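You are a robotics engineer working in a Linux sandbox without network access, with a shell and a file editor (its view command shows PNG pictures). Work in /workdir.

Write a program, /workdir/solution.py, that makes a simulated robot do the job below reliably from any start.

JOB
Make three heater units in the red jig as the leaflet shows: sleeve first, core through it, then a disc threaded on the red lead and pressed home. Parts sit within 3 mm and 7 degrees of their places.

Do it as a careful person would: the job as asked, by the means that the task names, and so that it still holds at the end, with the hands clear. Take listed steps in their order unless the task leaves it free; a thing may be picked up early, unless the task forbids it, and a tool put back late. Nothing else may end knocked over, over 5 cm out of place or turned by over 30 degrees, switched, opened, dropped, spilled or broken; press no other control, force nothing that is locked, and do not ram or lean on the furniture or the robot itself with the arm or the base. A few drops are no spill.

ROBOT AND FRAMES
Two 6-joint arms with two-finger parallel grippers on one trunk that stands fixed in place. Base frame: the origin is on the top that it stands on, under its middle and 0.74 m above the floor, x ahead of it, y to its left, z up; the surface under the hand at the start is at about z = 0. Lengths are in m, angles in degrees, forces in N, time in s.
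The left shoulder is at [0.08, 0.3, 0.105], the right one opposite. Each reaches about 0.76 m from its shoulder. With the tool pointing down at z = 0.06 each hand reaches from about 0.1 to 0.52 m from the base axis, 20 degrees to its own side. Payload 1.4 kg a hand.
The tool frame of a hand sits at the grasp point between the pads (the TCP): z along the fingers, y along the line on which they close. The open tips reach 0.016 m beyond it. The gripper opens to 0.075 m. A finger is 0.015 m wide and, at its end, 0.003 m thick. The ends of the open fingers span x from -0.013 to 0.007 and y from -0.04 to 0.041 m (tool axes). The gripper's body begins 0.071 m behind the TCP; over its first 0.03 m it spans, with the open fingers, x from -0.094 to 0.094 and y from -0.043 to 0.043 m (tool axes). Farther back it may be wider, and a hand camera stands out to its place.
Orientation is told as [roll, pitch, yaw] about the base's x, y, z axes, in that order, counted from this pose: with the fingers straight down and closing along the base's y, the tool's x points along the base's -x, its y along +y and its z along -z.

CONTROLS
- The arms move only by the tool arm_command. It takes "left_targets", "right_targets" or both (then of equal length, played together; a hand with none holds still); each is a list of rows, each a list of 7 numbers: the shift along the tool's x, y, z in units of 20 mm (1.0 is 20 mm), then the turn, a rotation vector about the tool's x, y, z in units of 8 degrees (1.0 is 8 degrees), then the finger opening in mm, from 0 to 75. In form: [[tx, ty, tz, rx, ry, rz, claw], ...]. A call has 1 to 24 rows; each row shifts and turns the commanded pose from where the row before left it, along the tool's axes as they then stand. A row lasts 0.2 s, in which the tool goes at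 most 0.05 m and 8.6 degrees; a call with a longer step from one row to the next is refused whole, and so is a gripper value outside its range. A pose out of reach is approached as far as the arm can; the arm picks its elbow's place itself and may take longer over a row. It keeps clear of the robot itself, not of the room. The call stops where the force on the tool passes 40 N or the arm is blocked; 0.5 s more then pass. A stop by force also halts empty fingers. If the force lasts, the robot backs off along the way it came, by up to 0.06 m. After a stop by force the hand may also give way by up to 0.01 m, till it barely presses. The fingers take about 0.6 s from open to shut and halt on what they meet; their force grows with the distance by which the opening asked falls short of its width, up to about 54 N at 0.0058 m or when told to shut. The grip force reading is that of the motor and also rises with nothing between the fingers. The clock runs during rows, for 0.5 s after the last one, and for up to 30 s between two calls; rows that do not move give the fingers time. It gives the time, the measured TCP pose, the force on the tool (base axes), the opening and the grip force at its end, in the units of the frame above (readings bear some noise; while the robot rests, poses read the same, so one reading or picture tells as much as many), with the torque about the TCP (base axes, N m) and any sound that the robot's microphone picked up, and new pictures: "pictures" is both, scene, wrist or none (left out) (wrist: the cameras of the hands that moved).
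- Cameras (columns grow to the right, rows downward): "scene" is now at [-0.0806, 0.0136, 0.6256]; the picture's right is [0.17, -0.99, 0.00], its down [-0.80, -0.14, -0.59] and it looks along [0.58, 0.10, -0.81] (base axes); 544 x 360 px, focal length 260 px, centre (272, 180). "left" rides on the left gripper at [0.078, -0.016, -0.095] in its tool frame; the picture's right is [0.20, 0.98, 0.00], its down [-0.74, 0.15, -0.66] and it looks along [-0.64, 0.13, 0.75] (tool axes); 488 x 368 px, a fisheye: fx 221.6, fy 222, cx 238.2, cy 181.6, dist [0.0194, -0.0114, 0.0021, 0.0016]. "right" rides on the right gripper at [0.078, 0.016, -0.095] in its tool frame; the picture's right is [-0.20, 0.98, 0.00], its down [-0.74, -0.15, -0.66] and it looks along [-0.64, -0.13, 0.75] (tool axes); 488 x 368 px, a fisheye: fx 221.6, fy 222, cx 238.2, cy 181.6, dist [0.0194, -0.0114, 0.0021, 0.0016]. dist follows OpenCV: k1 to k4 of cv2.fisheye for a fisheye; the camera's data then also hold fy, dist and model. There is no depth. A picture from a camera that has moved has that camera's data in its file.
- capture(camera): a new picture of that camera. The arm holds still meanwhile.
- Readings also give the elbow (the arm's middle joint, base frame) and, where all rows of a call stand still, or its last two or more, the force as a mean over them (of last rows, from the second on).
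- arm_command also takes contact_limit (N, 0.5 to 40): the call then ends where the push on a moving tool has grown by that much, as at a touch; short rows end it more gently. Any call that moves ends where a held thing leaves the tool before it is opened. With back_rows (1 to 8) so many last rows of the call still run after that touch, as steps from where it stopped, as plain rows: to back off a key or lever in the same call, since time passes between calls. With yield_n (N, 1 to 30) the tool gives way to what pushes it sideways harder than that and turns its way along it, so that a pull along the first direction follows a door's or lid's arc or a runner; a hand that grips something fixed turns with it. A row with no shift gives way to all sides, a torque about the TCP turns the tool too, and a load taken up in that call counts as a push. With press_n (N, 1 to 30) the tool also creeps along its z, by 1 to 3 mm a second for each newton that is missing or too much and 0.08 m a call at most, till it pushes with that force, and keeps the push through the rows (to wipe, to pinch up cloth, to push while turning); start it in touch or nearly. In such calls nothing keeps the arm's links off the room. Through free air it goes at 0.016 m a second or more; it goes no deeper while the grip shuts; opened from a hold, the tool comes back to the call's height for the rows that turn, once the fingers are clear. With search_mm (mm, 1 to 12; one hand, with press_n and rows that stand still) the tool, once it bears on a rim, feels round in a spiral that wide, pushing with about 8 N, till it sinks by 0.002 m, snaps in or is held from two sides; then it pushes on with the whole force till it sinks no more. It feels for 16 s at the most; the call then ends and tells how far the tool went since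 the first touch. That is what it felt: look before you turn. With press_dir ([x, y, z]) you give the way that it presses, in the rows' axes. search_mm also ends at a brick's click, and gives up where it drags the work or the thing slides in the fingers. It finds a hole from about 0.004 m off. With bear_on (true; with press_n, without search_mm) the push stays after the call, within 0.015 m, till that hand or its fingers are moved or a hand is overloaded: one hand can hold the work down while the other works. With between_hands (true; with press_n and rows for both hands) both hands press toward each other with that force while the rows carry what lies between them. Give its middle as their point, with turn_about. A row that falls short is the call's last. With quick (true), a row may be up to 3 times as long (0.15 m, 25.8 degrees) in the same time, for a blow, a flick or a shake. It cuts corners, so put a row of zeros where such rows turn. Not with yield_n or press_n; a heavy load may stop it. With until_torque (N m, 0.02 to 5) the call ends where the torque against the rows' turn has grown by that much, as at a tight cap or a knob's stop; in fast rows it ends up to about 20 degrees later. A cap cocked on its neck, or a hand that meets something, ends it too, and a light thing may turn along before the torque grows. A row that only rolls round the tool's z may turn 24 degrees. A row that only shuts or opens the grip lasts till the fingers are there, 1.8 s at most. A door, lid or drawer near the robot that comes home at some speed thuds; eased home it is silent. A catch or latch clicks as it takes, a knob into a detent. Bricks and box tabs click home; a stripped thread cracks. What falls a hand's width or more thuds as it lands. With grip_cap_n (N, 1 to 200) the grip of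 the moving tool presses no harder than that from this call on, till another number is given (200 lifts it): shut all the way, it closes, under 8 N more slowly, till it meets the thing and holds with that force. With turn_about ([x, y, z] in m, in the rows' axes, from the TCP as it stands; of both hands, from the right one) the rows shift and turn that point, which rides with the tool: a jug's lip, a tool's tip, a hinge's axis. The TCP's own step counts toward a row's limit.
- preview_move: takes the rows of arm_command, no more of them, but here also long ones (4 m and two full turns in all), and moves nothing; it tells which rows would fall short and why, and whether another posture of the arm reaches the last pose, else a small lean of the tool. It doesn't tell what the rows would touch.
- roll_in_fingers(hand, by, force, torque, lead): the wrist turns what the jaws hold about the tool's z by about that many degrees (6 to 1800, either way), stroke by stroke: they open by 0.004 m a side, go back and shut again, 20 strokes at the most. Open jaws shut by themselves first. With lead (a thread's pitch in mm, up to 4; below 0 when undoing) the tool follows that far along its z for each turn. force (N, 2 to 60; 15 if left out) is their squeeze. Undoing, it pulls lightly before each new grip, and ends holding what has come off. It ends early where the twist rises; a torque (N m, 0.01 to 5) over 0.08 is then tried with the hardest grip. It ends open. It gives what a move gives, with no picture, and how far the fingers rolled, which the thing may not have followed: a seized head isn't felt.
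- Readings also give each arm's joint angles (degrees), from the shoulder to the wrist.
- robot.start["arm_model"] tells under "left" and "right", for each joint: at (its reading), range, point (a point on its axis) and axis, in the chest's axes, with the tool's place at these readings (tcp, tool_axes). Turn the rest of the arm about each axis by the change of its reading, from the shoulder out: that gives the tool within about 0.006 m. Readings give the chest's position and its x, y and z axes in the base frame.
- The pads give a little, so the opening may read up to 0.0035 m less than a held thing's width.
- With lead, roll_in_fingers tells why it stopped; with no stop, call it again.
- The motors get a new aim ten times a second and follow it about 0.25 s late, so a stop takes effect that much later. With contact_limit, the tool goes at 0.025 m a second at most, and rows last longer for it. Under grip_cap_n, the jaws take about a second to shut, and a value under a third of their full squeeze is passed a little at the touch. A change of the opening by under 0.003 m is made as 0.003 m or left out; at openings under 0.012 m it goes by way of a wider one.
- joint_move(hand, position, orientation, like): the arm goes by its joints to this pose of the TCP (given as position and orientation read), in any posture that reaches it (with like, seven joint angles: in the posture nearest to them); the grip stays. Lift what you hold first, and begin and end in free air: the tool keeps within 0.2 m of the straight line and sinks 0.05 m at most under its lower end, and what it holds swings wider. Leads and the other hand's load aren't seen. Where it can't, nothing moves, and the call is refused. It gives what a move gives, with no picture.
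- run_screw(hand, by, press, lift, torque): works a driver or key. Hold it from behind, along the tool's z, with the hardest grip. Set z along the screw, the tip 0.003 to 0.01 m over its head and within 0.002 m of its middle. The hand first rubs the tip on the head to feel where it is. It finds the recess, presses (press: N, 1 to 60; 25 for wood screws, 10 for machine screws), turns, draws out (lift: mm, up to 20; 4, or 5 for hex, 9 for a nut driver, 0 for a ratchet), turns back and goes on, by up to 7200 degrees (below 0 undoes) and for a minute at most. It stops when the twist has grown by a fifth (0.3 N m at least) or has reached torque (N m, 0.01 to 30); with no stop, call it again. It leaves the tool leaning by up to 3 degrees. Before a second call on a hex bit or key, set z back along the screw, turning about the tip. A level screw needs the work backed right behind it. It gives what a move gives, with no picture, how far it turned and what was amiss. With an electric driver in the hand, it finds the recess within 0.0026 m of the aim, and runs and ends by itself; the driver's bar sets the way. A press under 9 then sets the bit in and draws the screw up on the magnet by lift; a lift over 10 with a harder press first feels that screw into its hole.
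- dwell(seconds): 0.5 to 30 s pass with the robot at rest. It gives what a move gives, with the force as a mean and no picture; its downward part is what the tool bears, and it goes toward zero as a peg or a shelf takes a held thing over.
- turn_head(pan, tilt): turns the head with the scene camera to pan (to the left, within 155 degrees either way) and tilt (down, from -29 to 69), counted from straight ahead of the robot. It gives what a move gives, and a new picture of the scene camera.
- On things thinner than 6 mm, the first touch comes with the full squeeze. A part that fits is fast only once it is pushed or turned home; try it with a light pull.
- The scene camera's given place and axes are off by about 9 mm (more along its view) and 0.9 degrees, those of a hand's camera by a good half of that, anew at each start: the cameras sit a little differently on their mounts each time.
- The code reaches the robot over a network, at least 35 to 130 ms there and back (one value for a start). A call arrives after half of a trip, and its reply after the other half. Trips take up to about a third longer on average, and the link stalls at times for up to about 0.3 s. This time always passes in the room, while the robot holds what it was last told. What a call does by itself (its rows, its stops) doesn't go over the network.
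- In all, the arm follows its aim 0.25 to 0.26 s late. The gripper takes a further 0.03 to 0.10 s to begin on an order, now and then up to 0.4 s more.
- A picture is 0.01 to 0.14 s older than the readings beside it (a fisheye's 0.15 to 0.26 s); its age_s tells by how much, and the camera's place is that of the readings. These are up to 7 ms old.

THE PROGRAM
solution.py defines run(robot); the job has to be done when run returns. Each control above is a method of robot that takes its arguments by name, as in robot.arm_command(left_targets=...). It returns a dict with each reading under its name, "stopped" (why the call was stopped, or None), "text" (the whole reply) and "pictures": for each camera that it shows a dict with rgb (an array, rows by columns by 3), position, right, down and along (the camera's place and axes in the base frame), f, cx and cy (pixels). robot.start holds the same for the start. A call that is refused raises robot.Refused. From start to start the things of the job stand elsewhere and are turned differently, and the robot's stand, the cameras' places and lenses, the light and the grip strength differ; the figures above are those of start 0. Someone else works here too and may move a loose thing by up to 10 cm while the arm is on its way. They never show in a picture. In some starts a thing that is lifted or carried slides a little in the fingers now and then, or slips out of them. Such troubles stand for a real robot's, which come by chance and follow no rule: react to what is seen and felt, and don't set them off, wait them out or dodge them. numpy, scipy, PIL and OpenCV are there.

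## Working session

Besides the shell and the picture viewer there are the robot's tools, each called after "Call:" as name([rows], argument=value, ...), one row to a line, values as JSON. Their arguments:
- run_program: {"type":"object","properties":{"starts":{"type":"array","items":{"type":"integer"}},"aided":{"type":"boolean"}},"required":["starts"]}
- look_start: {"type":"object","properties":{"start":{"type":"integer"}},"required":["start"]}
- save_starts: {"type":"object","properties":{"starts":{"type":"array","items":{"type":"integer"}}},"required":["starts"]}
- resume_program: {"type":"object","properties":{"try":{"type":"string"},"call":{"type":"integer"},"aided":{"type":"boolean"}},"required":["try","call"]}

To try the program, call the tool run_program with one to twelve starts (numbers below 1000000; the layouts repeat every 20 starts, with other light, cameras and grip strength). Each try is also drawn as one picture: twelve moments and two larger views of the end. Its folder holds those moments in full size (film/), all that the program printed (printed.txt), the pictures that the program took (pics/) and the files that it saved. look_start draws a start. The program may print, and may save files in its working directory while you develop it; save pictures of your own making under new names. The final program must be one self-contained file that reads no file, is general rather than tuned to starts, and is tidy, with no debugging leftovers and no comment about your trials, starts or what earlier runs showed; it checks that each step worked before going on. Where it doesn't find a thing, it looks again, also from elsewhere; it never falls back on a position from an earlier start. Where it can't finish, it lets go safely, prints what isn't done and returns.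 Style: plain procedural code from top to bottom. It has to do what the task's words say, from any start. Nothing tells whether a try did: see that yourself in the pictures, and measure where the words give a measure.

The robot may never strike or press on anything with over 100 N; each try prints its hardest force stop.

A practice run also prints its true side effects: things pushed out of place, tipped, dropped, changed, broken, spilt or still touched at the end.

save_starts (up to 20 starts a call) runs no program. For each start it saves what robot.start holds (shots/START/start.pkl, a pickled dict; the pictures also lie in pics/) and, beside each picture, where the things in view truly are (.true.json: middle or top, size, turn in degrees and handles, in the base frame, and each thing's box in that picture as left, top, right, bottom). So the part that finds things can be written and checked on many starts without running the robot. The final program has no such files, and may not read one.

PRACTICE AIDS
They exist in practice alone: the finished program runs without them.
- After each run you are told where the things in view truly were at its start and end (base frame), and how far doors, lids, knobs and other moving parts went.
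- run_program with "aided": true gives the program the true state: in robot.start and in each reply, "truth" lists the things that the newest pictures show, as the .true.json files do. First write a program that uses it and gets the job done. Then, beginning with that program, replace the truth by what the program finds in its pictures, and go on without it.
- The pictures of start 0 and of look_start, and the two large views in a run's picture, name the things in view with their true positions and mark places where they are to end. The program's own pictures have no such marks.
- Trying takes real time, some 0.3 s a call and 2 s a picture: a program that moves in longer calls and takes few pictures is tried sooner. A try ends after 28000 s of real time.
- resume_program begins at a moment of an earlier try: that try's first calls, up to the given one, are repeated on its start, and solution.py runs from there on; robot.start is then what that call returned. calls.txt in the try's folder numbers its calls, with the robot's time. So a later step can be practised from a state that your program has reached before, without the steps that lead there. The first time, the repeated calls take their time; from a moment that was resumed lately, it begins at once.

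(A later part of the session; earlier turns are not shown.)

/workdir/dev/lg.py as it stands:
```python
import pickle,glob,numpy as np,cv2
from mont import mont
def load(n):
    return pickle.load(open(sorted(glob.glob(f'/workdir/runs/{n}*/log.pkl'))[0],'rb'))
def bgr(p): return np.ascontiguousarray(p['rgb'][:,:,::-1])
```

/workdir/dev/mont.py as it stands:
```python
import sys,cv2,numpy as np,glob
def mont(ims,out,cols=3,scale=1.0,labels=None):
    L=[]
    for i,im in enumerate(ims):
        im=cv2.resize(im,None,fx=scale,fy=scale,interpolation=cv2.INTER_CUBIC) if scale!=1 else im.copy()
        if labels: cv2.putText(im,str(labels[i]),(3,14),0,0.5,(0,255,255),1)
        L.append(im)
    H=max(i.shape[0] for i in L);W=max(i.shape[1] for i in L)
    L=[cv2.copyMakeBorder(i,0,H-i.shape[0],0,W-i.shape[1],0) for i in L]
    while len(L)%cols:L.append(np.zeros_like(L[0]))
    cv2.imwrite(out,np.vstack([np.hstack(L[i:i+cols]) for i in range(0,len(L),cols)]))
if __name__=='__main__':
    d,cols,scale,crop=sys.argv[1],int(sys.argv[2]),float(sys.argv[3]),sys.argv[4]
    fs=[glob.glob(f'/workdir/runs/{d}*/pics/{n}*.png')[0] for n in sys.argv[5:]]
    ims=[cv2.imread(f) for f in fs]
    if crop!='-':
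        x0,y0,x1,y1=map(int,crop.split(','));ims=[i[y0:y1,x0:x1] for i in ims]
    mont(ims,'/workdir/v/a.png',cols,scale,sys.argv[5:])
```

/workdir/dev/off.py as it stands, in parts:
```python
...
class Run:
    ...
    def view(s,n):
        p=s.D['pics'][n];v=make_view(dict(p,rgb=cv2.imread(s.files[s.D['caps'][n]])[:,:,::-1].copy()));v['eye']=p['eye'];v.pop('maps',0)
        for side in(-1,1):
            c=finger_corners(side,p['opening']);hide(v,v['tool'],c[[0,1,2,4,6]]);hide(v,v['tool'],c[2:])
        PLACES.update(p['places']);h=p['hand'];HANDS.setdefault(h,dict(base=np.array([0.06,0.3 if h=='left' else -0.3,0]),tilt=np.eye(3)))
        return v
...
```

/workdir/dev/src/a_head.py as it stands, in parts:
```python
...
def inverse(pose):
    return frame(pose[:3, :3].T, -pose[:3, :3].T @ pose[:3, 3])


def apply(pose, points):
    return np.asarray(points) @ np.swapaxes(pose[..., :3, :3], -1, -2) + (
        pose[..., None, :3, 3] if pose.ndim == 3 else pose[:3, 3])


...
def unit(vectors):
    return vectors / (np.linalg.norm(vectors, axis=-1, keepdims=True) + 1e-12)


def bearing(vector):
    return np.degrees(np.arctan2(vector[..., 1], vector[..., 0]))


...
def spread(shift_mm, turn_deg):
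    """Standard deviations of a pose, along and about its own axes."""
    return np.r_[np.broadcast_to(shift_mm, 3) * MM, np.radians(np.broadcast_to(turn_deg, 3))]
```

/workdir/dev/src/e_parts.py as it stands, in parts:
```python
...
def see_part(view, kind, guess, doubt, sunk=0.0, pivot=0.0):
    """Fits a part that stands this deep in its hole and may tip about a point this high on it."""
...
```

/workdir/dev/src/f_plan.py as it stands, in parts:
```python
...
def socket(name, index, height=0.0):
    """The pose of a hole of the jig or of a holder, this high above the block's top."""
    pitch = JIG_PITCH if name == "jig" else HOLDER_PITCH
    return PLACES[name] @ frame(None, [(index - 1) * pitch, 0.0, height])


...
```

```bash
cd /workdir/dev; python3 show.py 013_start1 3 5 45 64 153 155 158r 177r 228; grep -n "pic15[5-9]\|pic16\|pic17" /workdir/runs/013_start1/log.txt | cut -c1-150 | head
```

```text
18: 16  29.1   fit pic16 block_shape step [-4.9   1.    0.65] [-0.07 -2.3  -1.28] sh 0.87 seen 1.00 sw 0.22 sc 123
19: 16  29.1   fit pic16 block_shape step [-6.9  -1.    0.65] [-0.08 -2.3  -1.28] sh 0.87 seen 1.00 sw 0.22 sc 123
20: 16  29.1 < survey pic16
243:155 206.9     fit pic155 block_shape step [ 0.03 -0.96 -0.23] [-0.1  -0.04 -0.04] sh 0.98 seen 0.68 sw 0.29 sc 81
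244:155 206.9     fit pic155 core step [-0.08 -0.21 -0.12] [ 0.09 -0.16 -0.06] sh 0.47 seen 0.38 sw 0.13 sc 16
245:155 206.9     fit pic155 core step [ 0.68 -0.33 -0.59] [ 0.14  0.08 -0.01] sh 0.49 seen 0.37 sw 0.12 sc 16
254:163 213.4     fit pic163 block_shape step [-0.52 -0.5   0.1 ] [-0.04  0.15  0.31] sh 0.98 seen 0.57 sw 0.31 sc 68
268:177 223.8     fit pic177 block_shape step [-0.23  0.41 -0.08] [ 0.01  0.15 -0.14] sh 0.98 seen 0.63 sw 0.31 sc 75Traceback (most recent call last):
  File "/workdir/dev/show.py", line 12, in <module>
    im=cv2.imread(files[caps[n]]);fits=[f for f in D['fits'] if f[0]==n]
                        ~~~~^^^
KeyError: 158
```

```bash
cd /workdir/dev; cat > t_top.py <<'E'
exec(open('off.py').read())
import sys
def truth_at(R,n):
    T=R.D['truth'];k=max(x for x in T if x<=n);return T[k]
for run in ['009_start0','013_start1','013_start5','013_start15']:
    R=Run(run+'' if run!='013_start1' else '013_start1');print(R.d)
    for n in sorted(R.D['pics']):
        p=R.D['pics'][n]
        if p.get('over')!='jig':continue
        T=truth_at(R,n);J=p['places']['jig']
        sl=[t for t in T if t['name']=='large sleeve' and t['foot_top_z'][1]==0.046 and t['tilt']==0]
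        co=[t for t in T if t['name']=='large core']
        out=[]
        for t in sl:
            if any(np.hypot(*(np.array(c['centre'])-t['centre'])[:2])<0.012 for c in co):continue
            v=R.view(n);v['over']='jig'
            k=min(range(3),key=lambda k:np.linalg.norm(socket('jig',k)[:2,3]-t['centre'][:2]))
            P,r=see_part(v,'sleeve',socket('jig',k,-0.015),spread((0.05,0.05,2),0.05),0.016,0.015)
            Q,r2=see_part(v,'sleeve',socket('jig',k,-0.016),spread((1.5,1.5,0.02),0.05),0.017,0.016)
            e=apply(inverse(socket('jig',k)),v['eye'][:3,3]);d=(inverse(socket('jig',k))@Q)[:2,3]*1e3;h=unit(e[:2])
            if r['share']>0.6 and r['seen']>0.8: out.append('k%d az%4.0f el%3.0f d%3.0f top %.1f sw%.2f | al %.1f lat %.1f'%(k,bearing(e),np.degrees(np.arcsin(unit(e)[2])),np.linalg.norm(e)*1e3,(inverse(J)@P)[2,3]*1e3+30,r['swell'],d@h,np.cross(h,d)))
        if out: print(n,p['hand'][0],' ;  '.join(out))
E
python3 t_top.py 2>&1 | cut -c1-200 | head -90
```

```text
/workdir/dev/t_top.py:21: DeprecationWarning: Arrays of 2-dimensional vectors are deprecated. Use arrays of 3-dimensional vectors instead. (deprecated in NumPy 2.0)
  if r['share']>0.6 and r['seen']>0.8: out.append('k%d az%4.0f el%3.0f d%3.0f top %.1f sw%.2f | al %.1f lat %.1f'%(k,bearing(e),np.degrees(np.arcsin(unit(e)[2])),np.linalg.norm(e)*1e3,(inverse(J)@P)[2
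/workdir/runs/009_start0
/workdir/runs/013_start1
64 r k0 az -70 el 51 d179 top 13.3 sw0.57 | al 0.6 lat -0.0
80 r k0 az -54 el 47 d187 top 13.5 sw0.47 | al 0.6 lat 0.0
82 r k0 az -50 el 37 d193 top 13.5 sw0.39 | al 0.7 lat 0.0
85 r k0 az -55 el 40 d173 top 13.8 sw0.42 | al 0.3 lat 0.1
95 r k0 az -54 el 34 d158 top 13.7 sw0.45 | al 0.4 lat 0.2
99 r k1 az -80 el 55 d184 top 13.7 sw0.49 | al 0.3 lat 0.1 ;  k0 az -55 el 50 d197 top 13.5 sw0.45 | al 0.5 lat 0.1
113 r k1 az -55 el 47 d186 top 13.6 sw0.41 | al 0.4 lat 0.1 ;  k0 az -39 el 39 d213 top 13.4 sw0.35 | al 0.7 lat -0.1
115 r k1 az -61 el 37 d188 top 13.5 sw0.35 | al 0.8 lat 0.3 ;  k0 az -45 el 32 d215 top 13.6 sw0.33 | al 0.7 lat 0.1
120 r k1 az -56 el 40 d170 top 13.6 sw0.37 | al 0.6 lat 0.4 ;  k0 az -40 el 33 d200 top 13.5 sw0.34 | al 0.8 lat 0.0
133 r k0 az -38 el 27 d189 top 12.8 sw0.32 | al 2.5 lat 0.3
137 r k2 az -80 el 54 d181 top 13.4 sw0.43 | al 0.6 lat 0.4 ;  k1 az -55 el 49 d194 top 13.5 sw0.44 | al 0.5 lat 0.1 ;  k0 az -39 el 42 d221 top 13.2 sw0.37 | al 0.9 lat -0.0
153 r k1 az -22 el 63 d162 top 13.5 sw0.65 | al 0.3 lat -0.2
155 r k1 az -18 el 53 d159 top 13.5 sw0.59 | al 0.4 lat -0.1 ;  k0 az -12 el 41 d196 top 13.5 sw0.35 | al 0.6 lat -0.1
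163 r k1 az -14 el 60 d144 top 13.8 sw0.65 | al 0.2 lat -0.2
177 r k1 az -15 el 54 d125 top 13.8 sw0.65 | al 0.2 lat -0.2
180 r k1 az -18 el 54 d160 top 13.5 sw0.59 | al 0.5 lat -0.1 ;  k0 az -12 el 41 d196 top 13.4 sw0.39 | al 0.8 lat 0.0
187 r k1 az -14 el 60 d143 top 13.9 sw0.67 | al 0.1 lat -0.2
201 r k1 az -15 el 54 d125 top 14.0 sw0.64 | al -0.0 lat -0.3
204 r k1 az -19 el 53 d159 top 13.6 sw0.54 | al 0.3 lat -0.2 ;  k0 az -12 el 40 d196 top 13.2 sw0.40 | al 1.0 lat -0.1
210 r k1 az -14 el 60 d142 top 13.9 sw0.63 | al 0.1 lat -0.3
223 r k1 az -15 el 54 d126 top 13.9 sw0.65 | al 0.2 lat -0.3
244 r k2 az-124 el 47 d206 top 13.5 sw0.43 | al 0.5 lat 0.2
246 r k2 az-112 el 41 d201 top 14.0 sw0.41 | al 0.0 lat 0.3 ;  k1 az -91 el 43 d193 top 13.9 sw0.44 | al 0.2 lat -0.1
254 r k2 az-122 el 42 d193 top 13.9 sw0.39 | al 0.2 lat 0.3
276 r k2 az-123 el 46 d200 top 13.7 sw0.46 | al 0.3 lat 0.3
314 r k2 az-101 el 44 d198 top 13.7 sw0.33 | al 0.5 lat 0.6
330 r k2 az-102 el 44 d198 top 13.5 sw0.45 | al 0.6 lat 0.4
348 r k2 az-102 el 61 d231 top 13.6 sw0.42 | al 0.3 lat 0.5
382 l k2 az-135 el 46 d241 top 14.0 sw0.29 | al 0.0 lat 0.1
384 l k2 az-128 el 42 d223 top 14.1 sw0.32 | al -0.0 lat 0.3
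388 l k2 az-135 el 45 d216 top 14.0 sw0.36 | al -0.0 lat 0.2
397 l k2 az-135 el 43 d211 top 14.2 sw0.35 | al -0.2 lat 0.1
400 l k2 az-127 el 43 d227 top 14.5 sw0.34 | al -0.6 lat 0.3
405 l k2 az-135 el 45 d217 top 13.8 sw0.34 | al 0.2 lat 0.2
414 l k2 az-135 el 43 d213 top 14.1 sw0.36 | al -0.1 lat 0.1
417 l k2 az-127 el 44 d227 top 14.5 sw0.27 | al -0.4 lat 0.3
422 l k2 az-135 el 45 d217 top 14.0 sw0.34 | al 0.0 lat 0.3
433 l k2 az-135 el 43 d211 top 14.7 sw0.30 | al -0.8 lat 0.1
438 l k2 az-135 el 55 d265 top 14.6 sw0.36 | al -0.4 lat 0.2
466 l k2 az-138 el 45 d234 top 13.9 sw0.30 | al 0.1 lat 0.1
468 l k2 az-132 el 40 d229 top 14.2 sw0.26 | al -0.3 lat 0.3
476 l k2 az-139 el 44 d222 top 14.3 sw0.34 | al -0.3 lat 0.2
484 l k2 az-139 el 42 d217 top 14.0 sw0.31 | al 0.0 lat 0.1
487 l k2 az-131 el 42 d233 top 14.4 sw0.30 | al -0.5 lat 0.3
493 l k2 az-139 el 44 d222 top 14.0 sw0.38 | al 0.0 lat 0.1
502 l k2 az-139 el 42 d217 top 14.3 sw0.35 | al -0.3 lat 0.2
505 l k2 az-131 el 42 d233 top 14.1 sw0.30 | al -0.1 lat 0.3
513 l k2 az-139 el 44 d223 top 14.7 sw0.30 | al -0.8 lat 0.1
522 l k2 az-139 el 42 d217 top 14.2 sw0.36 | al -0.2 lat 0.2
527 l k2 az-139 el 53 d266 top 14.4 sw0.35 | al -0.3 lat 0.3
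560 l k2 az-138 el 45 d231 top 14.3 sw0.31 | al -0.4 lat 0.2
562 l k2 az-131 el 40 d225 top 14.2 sw0.26 | al -0.2 lat 0.3
570 l k2 az-137 el 43 d218 top 14.4 sw0.35 | al -0.4 lat 0.1
579 l k2 az-137 el 41 d212 top 14.3 sw0.31 | al -0.3 lat 0.2
582 l k2 az-129 el 41 d229 top 14.1 sw0.35 | al -0.1 lat 0.4
589 l k2 az-137 el 43 d218 top 14.2 sw0.32 | al -0.3 lat 0.2
600 l k2 az-137 el 41 d213 top 14.0 sw0.28 | al 0.0 lat 0.2
603 l k2 az-129 el 41 d229 top 14.2 sw0.28 | al -0.2 lat 0.4
607 l k2 az-137 el 43 d218 top 14.1 sw0.35 | al -0.1 lat 0.2
614 l k2 az-137 el 41 d213 top 14.6 sw0.25 | al -0.7 lat 0.2
/workdir/runs/013_start5
/workdir/runs/013_start15
121 l k0 az -70 el 65 d182 top 14.1 sw0.70 | al -0.0 lat -0.1
123 l k0 az -49 el 48 d196 top 13.9 sw0.38 | al 0.0 lat 0.3
129 l k0 az -48 el 53 d176 top 14.3 sw0.49 | al -0.2 lat 0.4
141 l k0 az -47 el 48 d159 top 14.0 sw0.46 | al 0.1 lat 0.5
145 l k1 az -78 el 66 d195 top 13.6 sw0.67 | al 0.3 lat 0.2 ;  k0 az -47 el 60 d207 top 14.4 sw0.53 | al -0.3 lat 0.2
175 r k1 az -39 el 39 d183 top 13.6 sw0.40 | al 0.5 lat -0.0 ;  k0 az -28 el 32 d221 top 13.2 sw0.30 | al 1.3 lat 0.2
177 r k1 az -51 el 35 d186 top 13.6 sw0.32 | al 0.6 lat -0.4 ;  k0 az -38 el 29 d219 top 13.2 sw0.28 | al 1.3 lat -0.1
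185 r k1 az -46 el 39 d169 top 13.5 sw0.42 | al 0.7 lat 0.1 ;  k0 az -33 el 32 d204 top 13.5 sw0.32 | al 0.9 lat 0.1
199 r k1 az -45 el 32 d155 top 13.6 sw0.36 | al 0.7 lat 0.2 ;  k0 az -32 el 26 d193 top 12.6 sw0.31 | al 0.8 lat 0.2
203 r k1 az -45 el 47 d195 top 13.9 sw0.41 | al 0.1 lat -0.1 ;  k2 az -68 el 55 d176 top 13.5 sw0.56 | al 0.4 lat -0.0 ;  k0 az -32 el 39 d227 top 14.0 sw0.31 | al -0.0 lat 0.1
232 r k0 az -20 el 33 d177 top 13.2 sw0.38 | al 1.3 lat 0.1
255 r k1 az -32 el 44 d139 top 14.0 sw0.47 | al 0.1 lat -0.3 ;  k0 az -21 el 33 d178 top 12.9 sw0.38 | al 1.8 lat 0.0
274 r k1 az -42 el 41 d106 top 14.1 sw0.41 | al 0.1 lat -0.4
277 r k1 az -31 el 44 d138 top 13.8 sw0.52 | al 0.3 lat -0.2 ;  k0 az -20 el 32 d177 top 13.0 sw0.39 | al 1.8 lat 0.0
319 l k1 az-115 el 64 d234 top 13.6 sw0.50 | al 0.3 lat 0.2 ;  k2 az-136 el 57 d250 top 13.9 sw0.37 | al 0.1 lat 0.1 ;  k0 az -83 el 65 d231 top 13.6 sw0.68 | al 0.3 lat 0.1
321 l k2 az-124 el 58 d215 top 14.1 sw0.46 | al -0.0 lat 0.3 ;  k0 az -64 el 60 d210 top 13.7 sw0.19 | al 0.2 lat 0.2
326 l k1 az-111 el 66 d195 top 13.8 sw0.54 | al 0.1 lat 0.2 ;  k2 az-138 el 58 d211 top 14.5 sw0.43 | al -0.4 lat 0.2
335 l k1 az-108 el 64 d188 top 14.2 sw0.55 | al -0.1 lat 0.3 ;  k2 az-136 el 57 d203 top 14.3 sw0.37 | al -0.2 lat 0.1
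338 l k1 az -95 el 63 d206 top 14.2 sw0.44 | al -0.1 lat 0.3 ;  k2 az-124 el 58 d215 top 14.1 sw0.43 | al -0.0 lat 0.2 ;  k0 az -64 el 60 d210 top 14.1 sw0.35 | al -0.0 lat -0.0
346 l k1 az-109 el 66 d195 top 13.6 sw0.64 | al 0.3 lat 0.3 ;  k2 az-137 el 58 d210 top 14.3 sw0.40 | al -0.2 lat 0.3
353 l k1 az-108 el 65 d188 top 14.1 sw0.59 | al -0.0 lat 0.4 ;  k2 az-137 el 57 d203 top 14.2 sw0.42 | al -0.2 lat 0.2
356 l k1 az -96 el 63 d205 top 13.4 sw0.61 | al 0.4 lat 0.5 ;  k2 az-125 el 58 d215 top 14.5 sw0.39 | al -0.3 lat 0.3 ;  k0 az -64 el 60 d209 top 14.4 sw0.12 | al -0.3 lat -0.1
361 l k1 az-110 el 66 d196 top 13.8 sw0.53 | al 0.2 lat 0.3 ;  k2 az-137 el 58 d211 top 14.4 sw0.44 | al -0.2 lat 0.3
372 l k1 az-108 el 65 d188 top 14.3 sw0.55 | al -0.1 lat 0.4 ;  k2 az-136 el 57 d203 top 14.1 sw0.40 | al -0.1 lat 0.1
```

```bash
cd /workdir/dev; cat > lg.sh <<'E'
#!/bin/bash
# lg.sh RUN_startS : log without the motion lines and the unremarkable block fits
grep -v "^ *[0-9]* *[0-9.]* *\. " /workdir/runs/$1/log.txt | grep -v "block_shape.* sh 0\.[6-9]" | grep -v PREVIEW | grep -v "None *stops so far" | sed 's/source:.*//; s/  */ /g' | cut -c1-${2:-170}
E
sed -n '1,200p' /workdir/runs/013_start5/log.txt | awk '$1>=13 && $1<=46' | grep -v PREVIEW | sed 's/  */ /g' | cut -c1-330 | head -60
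```

```text
 13 18.1 > survey left jig
 14 28.4 . left 24 lag [-0.35 -0.05 -0.9 ] [1.1 -0.7 0.3] 0.026 0.1
 15 29.3 . left 1 lag [-0.55 -0.15 -0.8 ] [1.3 0 1.4] 0.026 0.1
 16 29.3 spot jig <180.0 256.0 30.0|y-93.0 z0.0,0.0> 0.6784
 16 29.3 fit pic16 block_shape step [-0.69 -2.37 9.24] [-2.07 3.59 2.13] sh 0.96 seen 0.99 sw 0.31 sc 67
 16 29.3 fit pic16 block_shape step [-2.56 -4.46 9.21] [-2.07 3.63 2.15] sh 0.96 seen 0.99 sw 0.31 sc 67
 16 29.3 < survey pic16
 16 29.3 > survey right jig
 17 35.7 . left 24 lag [-1.1 -0.3 -0.9] [0.8 0.2 0.2] 0.026 0
 18 36.5 . left 1 lag [-1.1 -0.3 -0.9] [-0.7 -0.5 0.7] 0.026 0
 19 42.0 . right 24 lag [ 21.67 -98.94 32.4 ] [-0.3 -1.1 -0.5] 0.0262 0.1
 20 44.4 . right 9 lag [-0.13 -0.84 -1.4 ] [0.5 1.6 -0.1] 0.0262 0
 21 44.4 spot jig <171.2 244.2 30.0|y-87.0 z0.0,0.0> 0.628
 21 44.4 fit pic21 block_shape step [-1.97 -4.71 13.69] [2.07 1.95 0.07] sh 0.95 seen 0.90 sw 0.33 sc 66
 21 44.4 fit pic21 block_shape step [-3.56 -6.88 13.84] [2.01 1.95 3.03] sh 0.95 seen 0.90 sw 0.33 sc 65
 21 44.4 < survey pic21
 21 44.4 > take_stock core
 21 44.4 > survey left core holder
 22 50.6 . right 24 lag [-14.5 99.9 -2.7] [0.5 0.5 -0.3] 0.0262 0
 23 53.1 . right 9 lag [-0.6 -0.6 0.7] [0 -0.1 0.7] 0.0262 0.1
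 24 58.5 . left 24 lag [-0.02 -0.12 -0.3 ] [0.7 -0.5 0.3] 0.026 0.1
 25 59.3 . left 1 lag [-0.02 0.08 -0.3 ] [0.7 -1.6 0.3] 0.026 0
 26 59.3 spot core holder <348.0 100.0 26.0|y-96.0 z0.0,0.0> 0.7412
 26 59.3 fit pic26 block_shape step [ 1.21 11.28 -8.87] [-0.44 0.55 -3.81] sh 0.60 seen 1.00 sw -0.09 sc 76
 26 59.3 fit pic26 block_shape step [ 2.98 13.47 -8.85] [-0.44 0.56 -3.8 ] sh 0.60 seen 1.00 sw -0.09 sc 76
 26 59.3 < survey pic26
 26 59.3 fit pic26 core step [-0.01 -0.03 0.03] [-2.27 -0.41 -4.83] sh 0.83 seen 1.00 sw 0.43 sc 71
 26 59.3 fit pic26 core step [ 0.46 0.07 -0.01] [ 0.7 -0.95 0.87] sh 0.74 seen 1.00 sw 0.55 sc 64
 26 59.3 fit pic26 core step [ 0.68 -0.2 0. ] [-2.01 -0.9 7.38] sh 0.71 seen 1.00 sw 0.47 sc 65
 26 59.3 > add_part sleeve 0
 26 59.3 > take_stock sleeve
 26 59.3 > survey left sleeve holder
 27 64.8 . left 17 lag [-0.33 0.37 0.1 ] [0.5 -0.9 0.9] 0.026 0
 28 64.8 spot sleeve holder <128.0 40.0 16.0|y-102.0 z0.0,0.0> 0.7948
 28 64.8 fit pic28 block_shape step [ 5.35 2.52 -4.55] [-1.61 0.73 0.18] sh 0.72 seen 1.00 sw 0.22 sc 87
 28 64.8 fit pic28 block_shape step [ 3.17 4.15 -4.72] [-1.55 0.77 0.2 ] sh 0.72 seen 1.00 sw 0.23 sc 88
 28 64.8 < survey pic28
 28 64.8 fit pic28 sleeve step [-0.33 0.1 0. ] [ 0.9 -0.3 0. ] sh 0.81 seen 1.00 sw 0.51 sc 25
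 28 64.8 fit pic28 sleeve step [ 0.04 -0.05 0.01] [ 0.27 -0.69 0. ] sh 0.82 seen 1.00 sw 0.58 sc 25
 28 64.8 fit pic28 sleeve step [ 0.2 -0.14 0.03] [ 0.28 -0.36 0. ] sh 0.80 seen 1.00 sw 0.75 sc 23
 28 64.8 > choose_grip sleeve 0
 28 64.8 < choose_grip {cost:1.712 hand:left lean:10 pick:-31.8 set:13.07 source:<121.6 -19.4 0.6|y-101.8 z-0.2,0.4> target:<160.1 297.4 25.7|y-86.9 z-0.0,-0.0>}
 28 64.8 > pick sleeve {cost:1.712 hand:left lean:10 pick:-31.8 set:13.07 source:<121.6 -19.4 0.6|y-101.8 z-0.2,0.4> target:<160.1 297.4 25.7|y-86.9 z-0.0,-0.0>}
 29 75.5 . left 17 lag [ 0.51 -0.29 0.93] [0.4 -0.2 0.4] 0.026 0
 30 75.5 fit pic30 block_shape step [-0.54 -6.58 2.66] [-0.59 -0.64 -0.82] sh 0.54 seen 1.00 sw 0.27 sc 71
 30 75.5 fit pic30 block_shape step [ 0.17 -0.33 -0.67] [-0.58 -0.68 -0.64] sh 0.54 seen 1.00 sw 0.26 sc 72
 30 75.5 fit pic30 sleeve step [ 0.27 -0.13 0.01] [ 1.02 0.89 -0. ] sh 0.89 seen 1.00 sw 0.55 sc 27
 31 77.3 . left 1 lag [ 4.27 -2.53 -1.53] [4 0.7 -0.4] 0.026 0
 32 78.9 !! arm_command stopped in row 5 (left hand): the force on the tool passed its limit at 42 N (the readings are from after the stop) (hand on the robot's body); the commanded pose is now the measured one stops so far: 1, the hardest at 42 N stopped in row 5 (left hand): the force on the tool passed its limit at 42 N (the 
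 32 78.9 . left 5 lag [-11.03 -9.33 17.37] [8.8 -3 5.5] 0.026 0.1
 33 78.9 fit pic33 block_shape step [ 1.86 -3.53 -1.2 ] [-0.02 0.21 -0.19] sh 0.47 seen 1.00 sw 0.24 sc 61
 34 80.5 !! arm_command stopped in row 4 (left hand): the force on the tool passed its limit at 44 N (the readings are from after the stop) (hand on the robot's body); the commanded pose is now the measured one left hand out of reach, approached as far as the arm can: row 3 (row 3: the arm would meet the robot's body; short by 0
 34 80.5 . left 5 lag [ -9.98 -10.72 28.69] [6.5 -2.5 5.2] 0.026 0.1
 35 80.5 fit pic35 block_shape step [-0.05 -0.33 -0.41] [ 0.02 -0.02 -0.03] sh 0.51 seen 0.98 sw 0.23 sc 67
 36 82.3 !! arm_command stopped in row 5 (left hand): the force on the tool passed its limit at 42 N (the readings are from after the stop) (hand on the robot's body); the commanded pose is now the measured one left hand out of reach, approached as far as the arm can: row 4 (row 4: the arm would meet the robot's body; short by 0
 36 82.3 . left 6 lag [-13.43 -14.27 27.18] [10.4 -3.3 7] 0.026 0.1
 37 82.3 fit pic37 block_shape step [ 0.42 -0.1 -0.19] [-0.03 0.08 0.09] sh 0.50 seen 0.97 sw 0.22 sc 65
 38 84.0 !! arm_command None left hand out of reach, approached as far as the arm can: row 4 (row 4: the arm would meet the robot's body; short by 0.005 m and 2.0 degrees) stops so far: 3, the hardest at 44 N
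 38 84.0 . left 7 lag [-14.93 -10.58 23.87] [29.7 -4.2 24.3] 0.026 0.1
 39 84.9 !! arm_command None stops so far: 3, the hardest at 44 N
```

View /workdir/runs/013_start5/film.png

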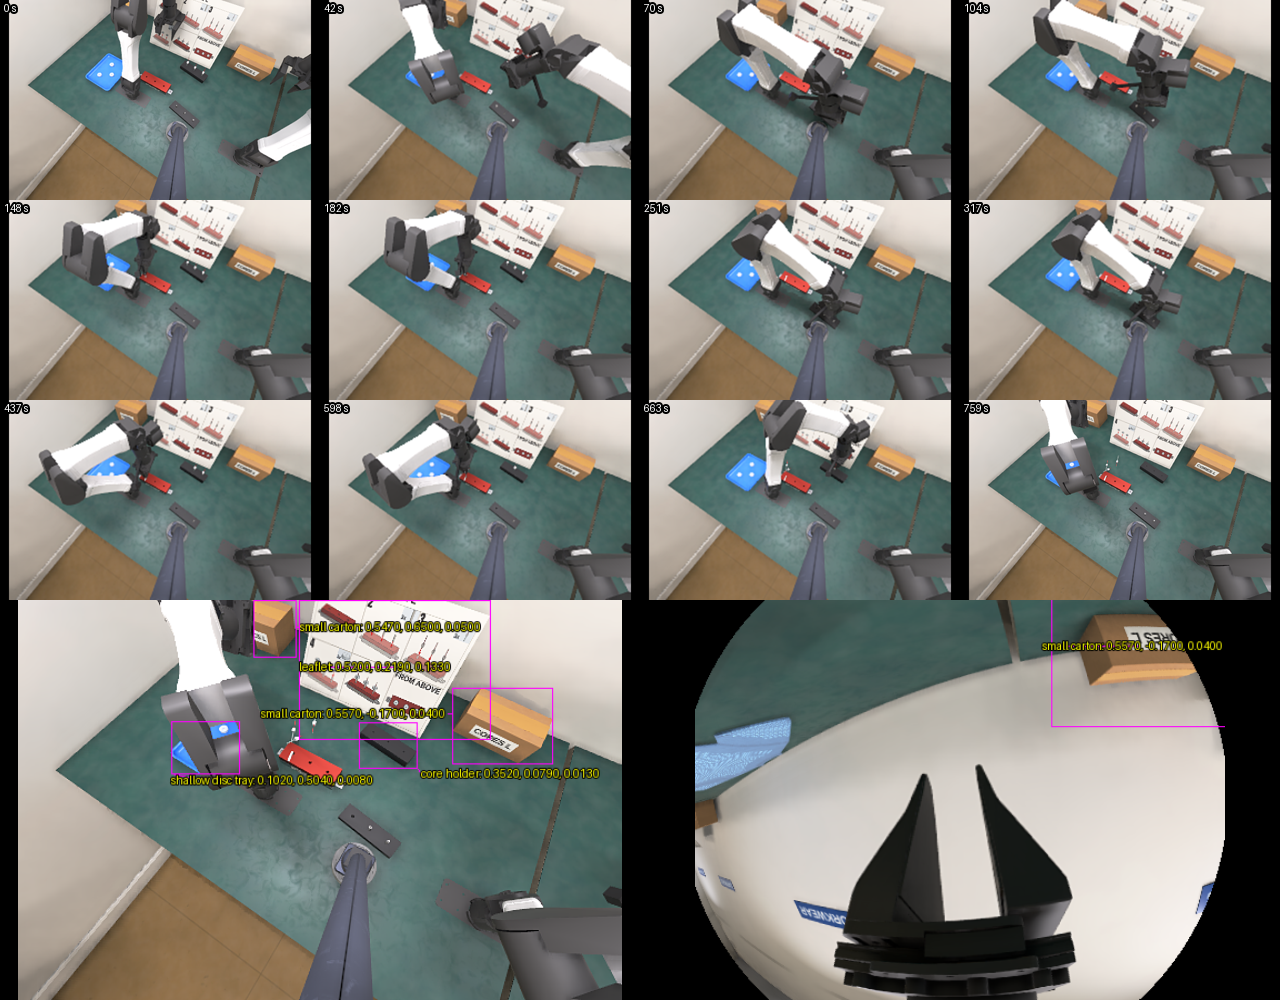

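```bash
cd /workdir/dev; ls /workdir/runs/013_start5/film | head -30; python3 - <<'E'
import cv2,glob
from mont import mont
f=sorted(glob.glob('/workdir/runs/013_start5/film/*.png'))
ims=[cv2.imread(x) for x in f]
print([i.shape for i in ims][:3])
mont([cv2.resize(ims[k],None,fx=1.4,fy=1.4,interpolation=cv2.INTER_CUBIC) for k in (1,2,3,4)],'/workdir/v/a.png',2,1,['1','2','3','4'])
E
```

```text
00_0s.png
01_42s.png
02_70s.png
03_104s.png
04_148s.png
05_182s.png
06_251s.png
07_317s.png
08_437s.png
09_598s.png
10_663s.png
11_759s.png
[(400, 640, 3), (400, 640, 3), (400, 640, 3)]
```

View /workdir/v/a.png

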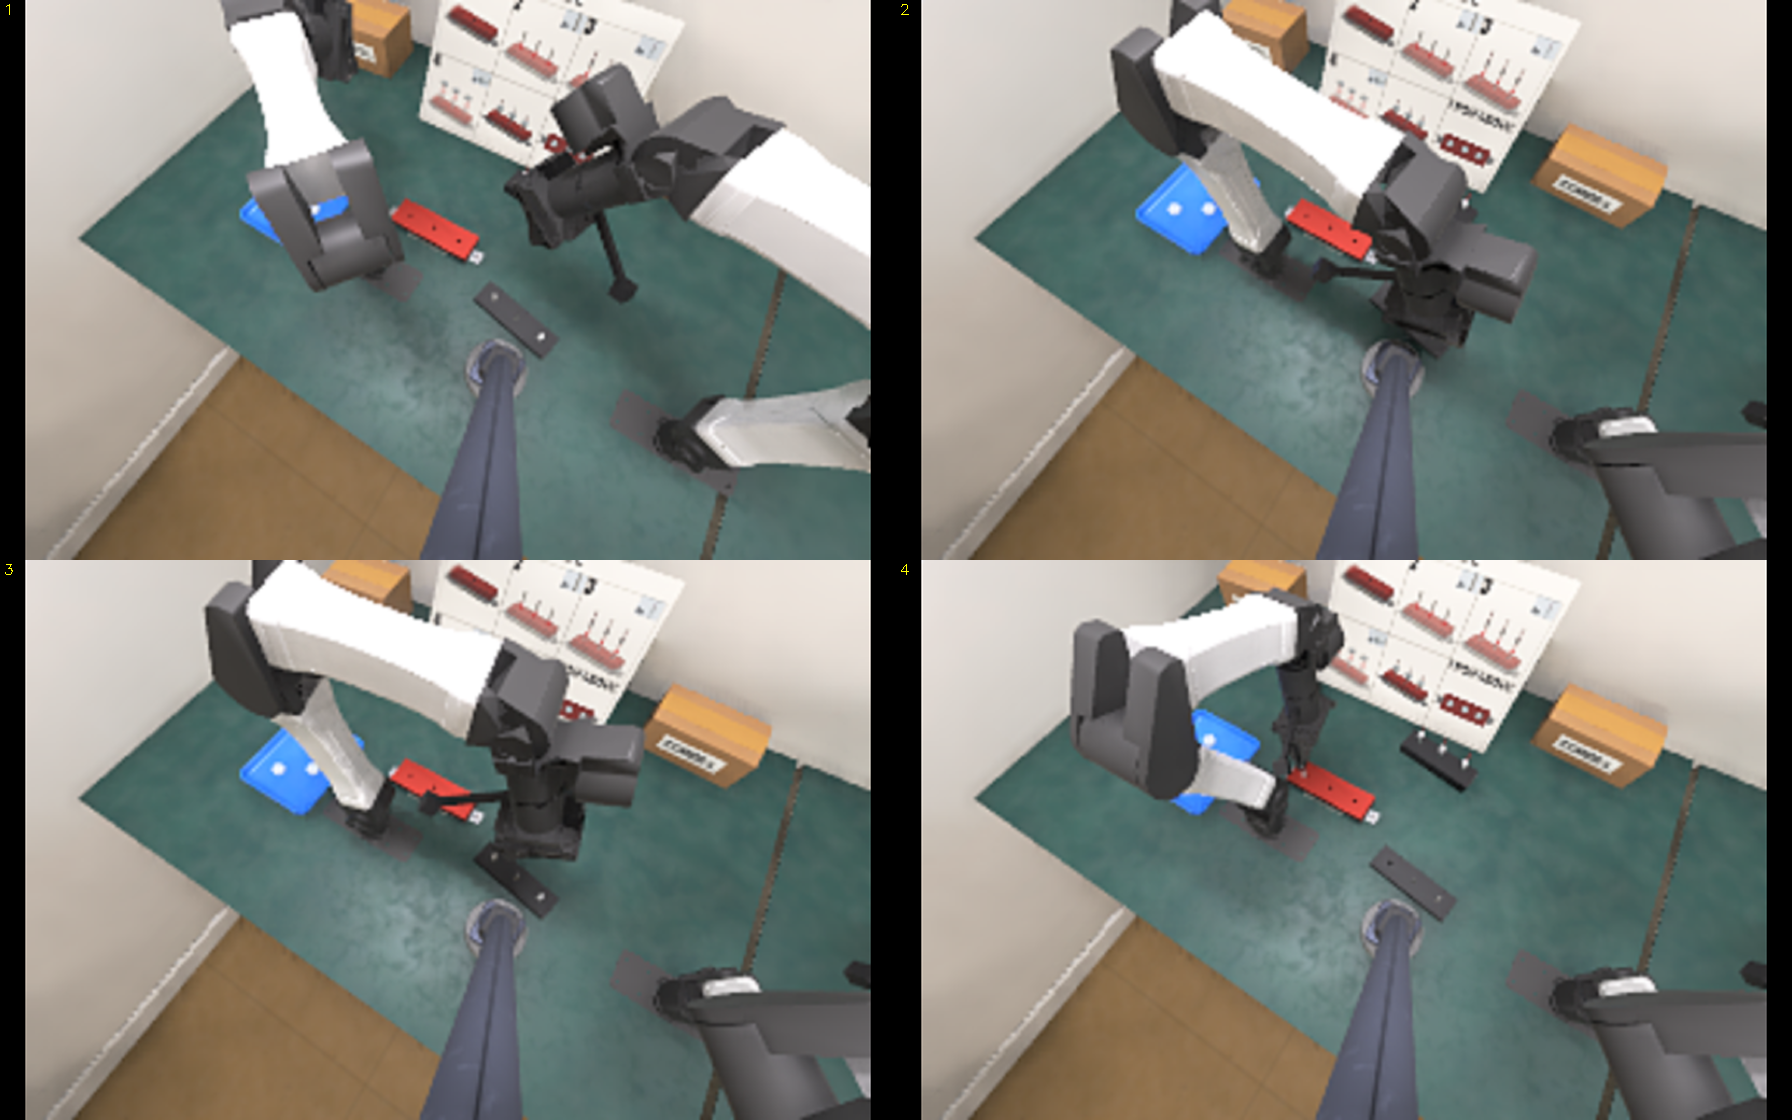

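```bash
cd /workdir/dev; cat /workdir/runs/013_start15/printed.txt | head; ./lg.sh 013_start15 260 | grep -v " fit " | grep -v "held <" | head -120
```

```text
units [2, 1, 1]
calls 447 time 688.9 cpu 50
 2 0.0 > find_mount left
 7 8.9 < find_mount True
 7 8.9 > find_mount right
 12 18.2 < find_mount True
 12 18.2 > overview
 13 18.2 > survey left jig
 16 29.9 spot jig <180.0 228.0 30.0|y-90.0 z0.0,0.0> 0.7201
 16 29.9 < survey pic16
 16 29.9 > survey right jig
 21 45.2 spot jig <177.8 249.5 30.0|y-90.0 z0.0,0.0> 0.5651
 21 45.2 < survey pic21
 21 45.2 > take_stock core
 21 45.2 > survey left core holder
 26 60.3 spot core holder <248.0 72.0 26.0|y-90.0 z0.0,0.0> 0.7599
 26 60.3 < survey pic26
 26 60.3 > add_part sleeve 0
 26 60.3 > take_stock sleeve
 26 60.3 > survey left sleeve holder
 28 65.8 spot sleeve holder <108.0 -8.0 16.0|y-102.0 z0.0,0.0> 0.8299
 28 65.8 < survey pic28
 28 65.8 > choose_grip sleeve 0
 30 85.8 < choose_grip {cost:10.18 hand:right lean:45 pick:-221.6 set:80.87 
 30 85.8 > pick sleeve {cost:10.18 hand:right lean:45 pick:-221.6 set:80.87 
 41 102.4 > take_stock sleeve
 41 102.4 > survey left sleeve holder
 46 118.7 spot sleeve holder <113.7 -11.8 16.0|y-102.0 z0.0,0.0> 0.8059
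 46 118.7 < survey pic46
 46 118.7 > choose_grip sleeve 0
 48 139.0 < choose_grip {cost:10.17 hand:right lean:45 pick:-221.7 set:80.87 
 48 139.0 > pick sleeve {cost:10.17 hand:right lean:45 pick:-221.7 set:80.87 
 64 161.4 < pick <20.7 0.0 30.9|y180.0 z-44.9,-0.0>
 64 161.4 > set_in sleeve 0 {cost:10.17 hand:right lean:45 pick:-221.7 set:80.87 
 81 179.7 RESULT sleeve blocked True end-mouth [-2.26 -0.56 3.57] above seat 17.9
101 196.8 RESULT sleeve blocked True end-mouth [ -0.75 0.34 -16.42] above seat -2.1
101 196.8 < set_in True
105 202.0 SEATED sleeve 0 True <-0.5 -2.3 -2.8|y-0.0 z-0.4,-2.4> 0.6405
105 202.0 < add_part True
105 202.0 > add_part sleeve 1
105 202.0 > choose_grip sleeve 1
107 212.5 < choose_grip {cost:3.649 hand:left lean:0 pick:-31.65 set:1.365 
107 212.5 > pick sleeve {cost:3.649 hand:left lean:0 pick:-31.65 set:1.365 
119 234.7 < pick <1.0 0.0 36.5|y180.0 z0.5,-0.0>
119 234.7 > set_in sleeve 1 {cost:3.649 hand:left lean:0 pick:-31.65 set:1.365 
141 257.8 RESULT sleeve blocked True end-mouth [ 0.22 0.93 -17.66] above seat -3.4
141 257.8 < set_in True
145 263.0 SEATED sleeve 1 True <0.1 -0.2 -1.2|y-0.0 z0.3,-0.4> 0.8144
145 263.0 < add_part True
145 263.0 > add_part sleeve 2
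145 263.0 > choose_grip sleeve 2
145 263.0 < choose_grip {cost:1.362 hand:left lean:20 pick:-31.65 set:-17.55 
145 263.0 > pick sleeve {cost:1.362 hand:left lean:20 pick:-31.65 set:-17.55 
151 273.0 > take_stock sleeve
151 273.0 > survey right sleeve holder
156 287.9 spot sleeve holder <104.4 4.9 16.0|y-102.0 z0.0,0.0> 0.8511
156 287.9 < survey pic156
156 287.9 > choose_grip sleeve 2
159 301.3 < choose_grip {cost:2.385 hand:right lean:20 pick:-222.5 set:32.45 
159 301.3 > pick sleeve {cost:2.385 hand:right lean:20 pick:-222.5 set:32.45 
172 320.7 < pick <9.8 0.0 35.5|y180.0 z-19.0,-0.0>
172 320.7 > set_in sleeve 2 {cost:2.385 hand:right lean:20 pick:-222.5 set:32.45 
199 347.4 RESULT sleeve blocked True end-mouth [ -0.29 1.33 -16.51] above seat -2.2
199 347.4 < set_in True
203 352.7 SEATED sleeve 2 True <0.1 -0.2 -1.7|y-0.0 z0.1,-0.4> 0.853
203 352.7 < add_part True
203 352.7 > add_part core 0
203 352.7 > choose_grip core 0
208 383.6 < choose_grip {cost:15.54 hand:right lean:45 pick:18.11 set:72.33 
208 383.6 > pick core {cost:15.54 hand:right lean:45 pick:18.11 set:72.33 
227 407.0 < pick <35.2 0.0 46.0|y180.0 z-45.9,-0.0>
227 407.0 > set_in core 0 {cost:15.54 hand:right lean:45 pick:18.11 set:72.33 
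252 432.2 RESULT core blocked True end-mouth [ -0.37 -0.08 -16.26] above seat 26.5
274 451.4 RESULT core blocked True end-mouth [ -0.26 0.29 -16.36] above seat 26.4
294 469.1 RESULT core blocked True end-mouth [ -0.34 0.62 -16.5 ] above seat 26.2
295 471.1 < set_in False
299 476.0 SEATED core 0 False <-0.0 0.1 2.5|y-14.5 z-0.1,1.3> 0.137
299 476.0 > choose_grip core 0
301 486.4 < choose_grip {cost:16.37 hand:left lean:0 pick:-91.42 set:10.5 
301 486.4 > pick core {cost:16.37 hand:left lean:0 pick:-91.42 set:10.5 
304 500.6 > take_stock core
304 500.6 > survey left core holder
306 505.3 spot core holder <248.2 74.8 26.0|y-93.0 z0.0,0.0> 0.8261
306 505.3 < survey pic306
306 505.3 > choose_grip core 0
306 505.3 < choose_grip {cost:16.14 hand:left lean:0 pick:-19.16 set:10.5 
306 505.3 > pick core {cost:16.14 hand:left lean:0 pick:-19.16 set:10.5 
317 529.2 < pick <1.4 0.0 56.7|y180.0 z-0.2,-0.0>
317 529.2 > set_in core 0 {cost:16.14 hand:left lean:0 pick:-19.16 set:10.5 
335 548.3 RESULT core blocked True end-mouth [ 0.66 -0.45 -3.6 ] above seat 39.4
353 564.2 RESULT core blocked True end-mouth [ 0.07 -0.57 -3.49] above seat 39.5
372 581.7 RESULT core blocked True end-mouth [ 0.26 -1.44 -3.5 ] above seat 39.5
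373 583.6 < set_in False
377 589.5 SEATED core 0 False <0.1 1.3 -1.4|y3.5 z0.0,-3.1> 0.2337
377 589.5 > choose_grip core 0
378 598.6 < choose_grip {cost:10.63 hand:right lean:45 pick:-0.6827 set:62.74 
378 598.6 > pick core {cost:10.63 hand:right lean:45 pick:-0.6827 set:62.74 
396 622.5 < pick <36.6 0.0 45.4|y180.0 z-44.4,0.0>
396 622.5 > set_in core 0 {cost:10.63 hand:right lean:45 pick:-0.6827 set:62.74 
427 653.2 RESULT core blocked True end-mouth [ -3. 1.56 -43.61] above seat -0.9
427 653.2 < set_in True
431 658.5 SEATED core 0 True <0.1 -0.5 -0.3|y-27.7 z0.7,1.6> 0.8885
431 658.5 < add_part True
431 658.5 > add_part core 1
431 658.5 > take_stock core
431 658.5 > survey left core holder
432 660.8 !! arm_command None right hand out of reach, approached as far as the arm can: row 3 (row 3: the arm would meet the other arm; short by 0.004 m and 0.0 degrees)
434 669.1 !! arm_command None left hand out of reach, approached as far as the arm can: row 18 (row 18: the arm would meet the other arm; short by 0.008 m and 2.0 degrees)
436 669.9 spot core holder <248.7 69.5 26.0|y-90.0 z0.0,0.0> 0.8526
436 669.9 < survey pic436
436 669.9 > choose_grip core 1
436 669.9 < add_part False
436 669.9 > add_part core 2
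436 669.9 > take_stock core
436 669.9 > survey left core holder
437 672.6 !! arm_command None left hand out of reach, approached as far as the arm can: row 2 (row 2: the arm would meet the other arm; short by 0.004 m and 0.0 degrees)
438 672.6 spot core holder <249.3 74.4 26.0|y-90.0 z0.0,0.0> 0.8747
438 672.6 < survey pic438
438 672.6 > choose_grip core 2
438 672.6 < add_part False
438 672.6 > add_part disc 0
438 672.6 > take_stock disc
```

View /workdir/runs/013_start15/film.png

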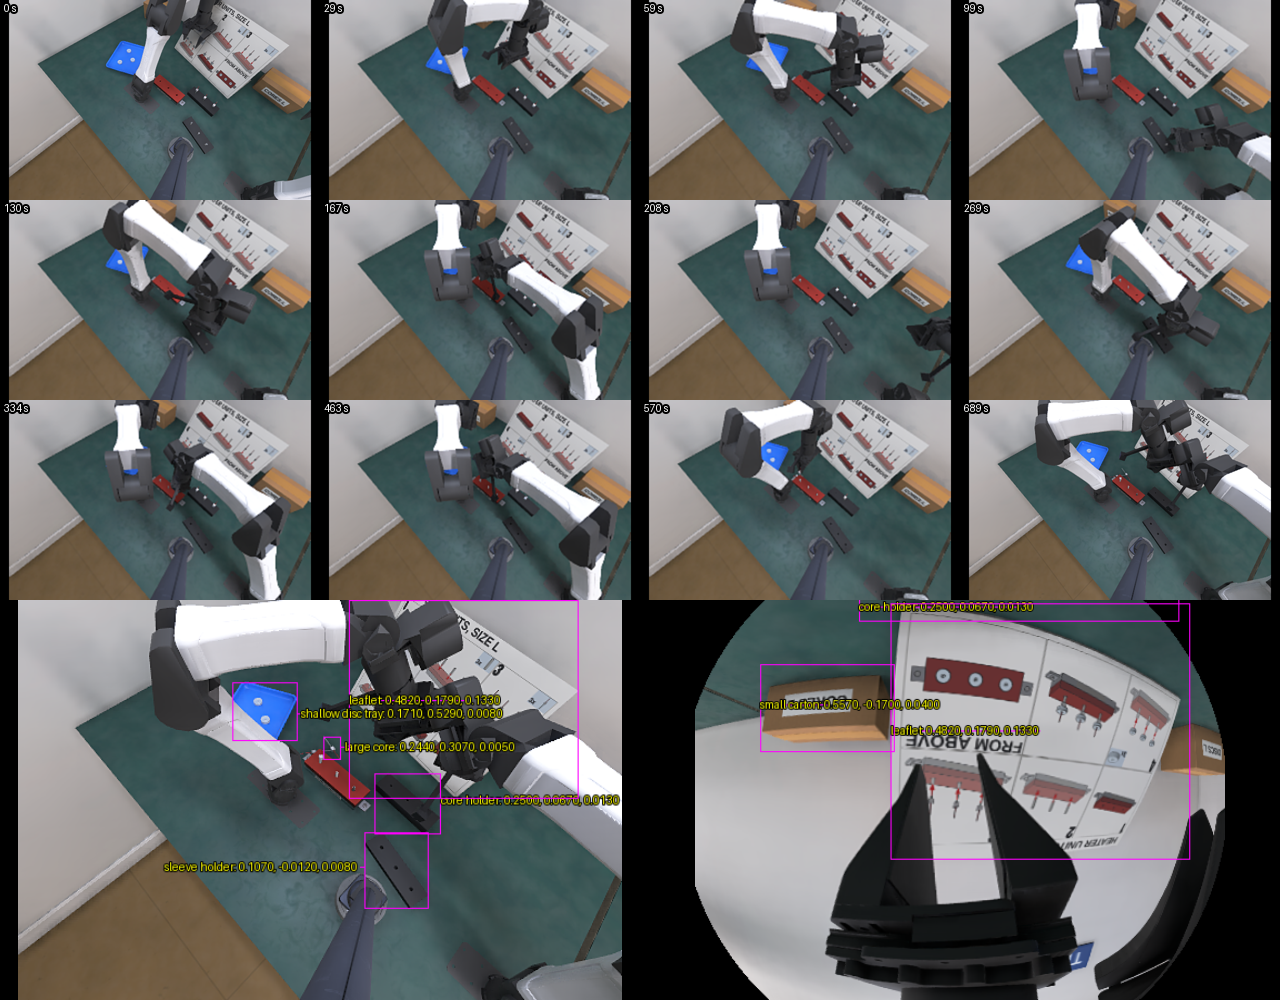

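```bash
cd /workdir/dev; cat t_plan.py | head -40; python3 - <<'E'
import pickle,numpy as np,json
np.set_printoptions(precision=3,suppress=True,linewidth=200)
L=pickle.load(open('layouts.pkl','rb'))
print(type(L), L[0] if not isinstance(L,dict) else list(L.items())[0])
s=pickle.load(open('/workdir/shots/0/start.pkl','rb'))
am=s['arm_model']['left']
print(am if not isinstance(am,dict) else json.dumps(am))
E
```

```text
exec(open('off.py').read())
lay=pickle.load(open('layouts.pkl','rb'))
for h in('left','right'):HANDS[h]=dict(base=np.array([0.06,0.3 if h=='left' else -0.3,0]))
for i in range(20):
    for n,m in(('jig','jig'),('core holder',)*2,('sleeve holder',)*2,('tray','shallow disc tray')):
        PLACES[n]=frame(about_z(lay[i][m][2]),[*lay[i][m][:2],BLOCKS[n][3]])
    if i==15:PLACES['jig'][:2,3]=0.177,0.226
    STOCK.update(sleeve=[0,1,2],core=[0,1,2]);out='%2d'%i;t=time.time()
    for n,kind in enumerate(('sleeve','core','disc')):
        UNITS[:]=[n+1]*3;out+=' |'
        for k in range(3):
            src=socket(kind+' holder',k,0.004-BLOCKS[kind+' holder'][3]) if n<2 else PLACES['tray']@frame(None,[*[(-.029,-.044),(.030,-.006),(-.016,.048)][k],-0.012])
            o=grip_options(kind,src,socket('jig',k,KINDS[kind]['seat']))
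            out+=' %s%2d %4.0f %4.0f c%-3.0f'%(o[0]['hand'][0],o[0]['lean'],wrapped(o[0]['pick']),wrapped(o[0]['set']),o[0]['cost']) if o else ' none'.ljust(19)
        STOCK[kind]=[]
    print(out,'%.1f'%(time.time()-t))
<class 'dict'> (0, {'jig': (np.float64(0.336), np.float64(-0.02400000000000002), -92), 'core holder': (0.455, -0.142, -113.0), 'sleeve holder': (0.306, -0.234, -123.0), 'shallow disc tray': (0.348, 0.234, -64.0), 'leaflet': (0.64, -0.07, -95.0)})
{"at": [0.27, 24.97, 0.0, 72.58, 82.67, 89.81, 0.34], "range": [[-148.0, 173.0], [-88.0, 118.0], [0.0, 0.0], [2.0, 175.0], [-88.0, 88.0], [2.0, 178.0], [-118.0, 118.0]], "point": [[0.06, 0.3, -0.0409], [0.08, 0.2999, 0.0], [0.08, 0.2999, 0.0], [0.1914, 0.2994, 0.2394], [0.4422, 0.2982, 0.2667], [0.4814, 0.2981, 0.1925], [0.4418, 0.2981, 0.1574]], "axis": [[0.0, 0.0, -1.0], [0.0046, 1.0, 0.0], [0.0, 0.0, 0.0], [0.0046, 1.0, 0.0], [0.0046, 1.0, 0.0], [1.0, -0.0046, -0.0037], [0.0038, 0.0033, 1.0]], "slides": [false, false, false, false, false, false, false], "tcp": [0.3973, 0.2976, 0.0265], "tool_axes": [[-1.0, -0.0013, 0.0038], [-0.0013, 1.0, -0.0033], [-0.0038, -0.0033, -1.0]]}
```

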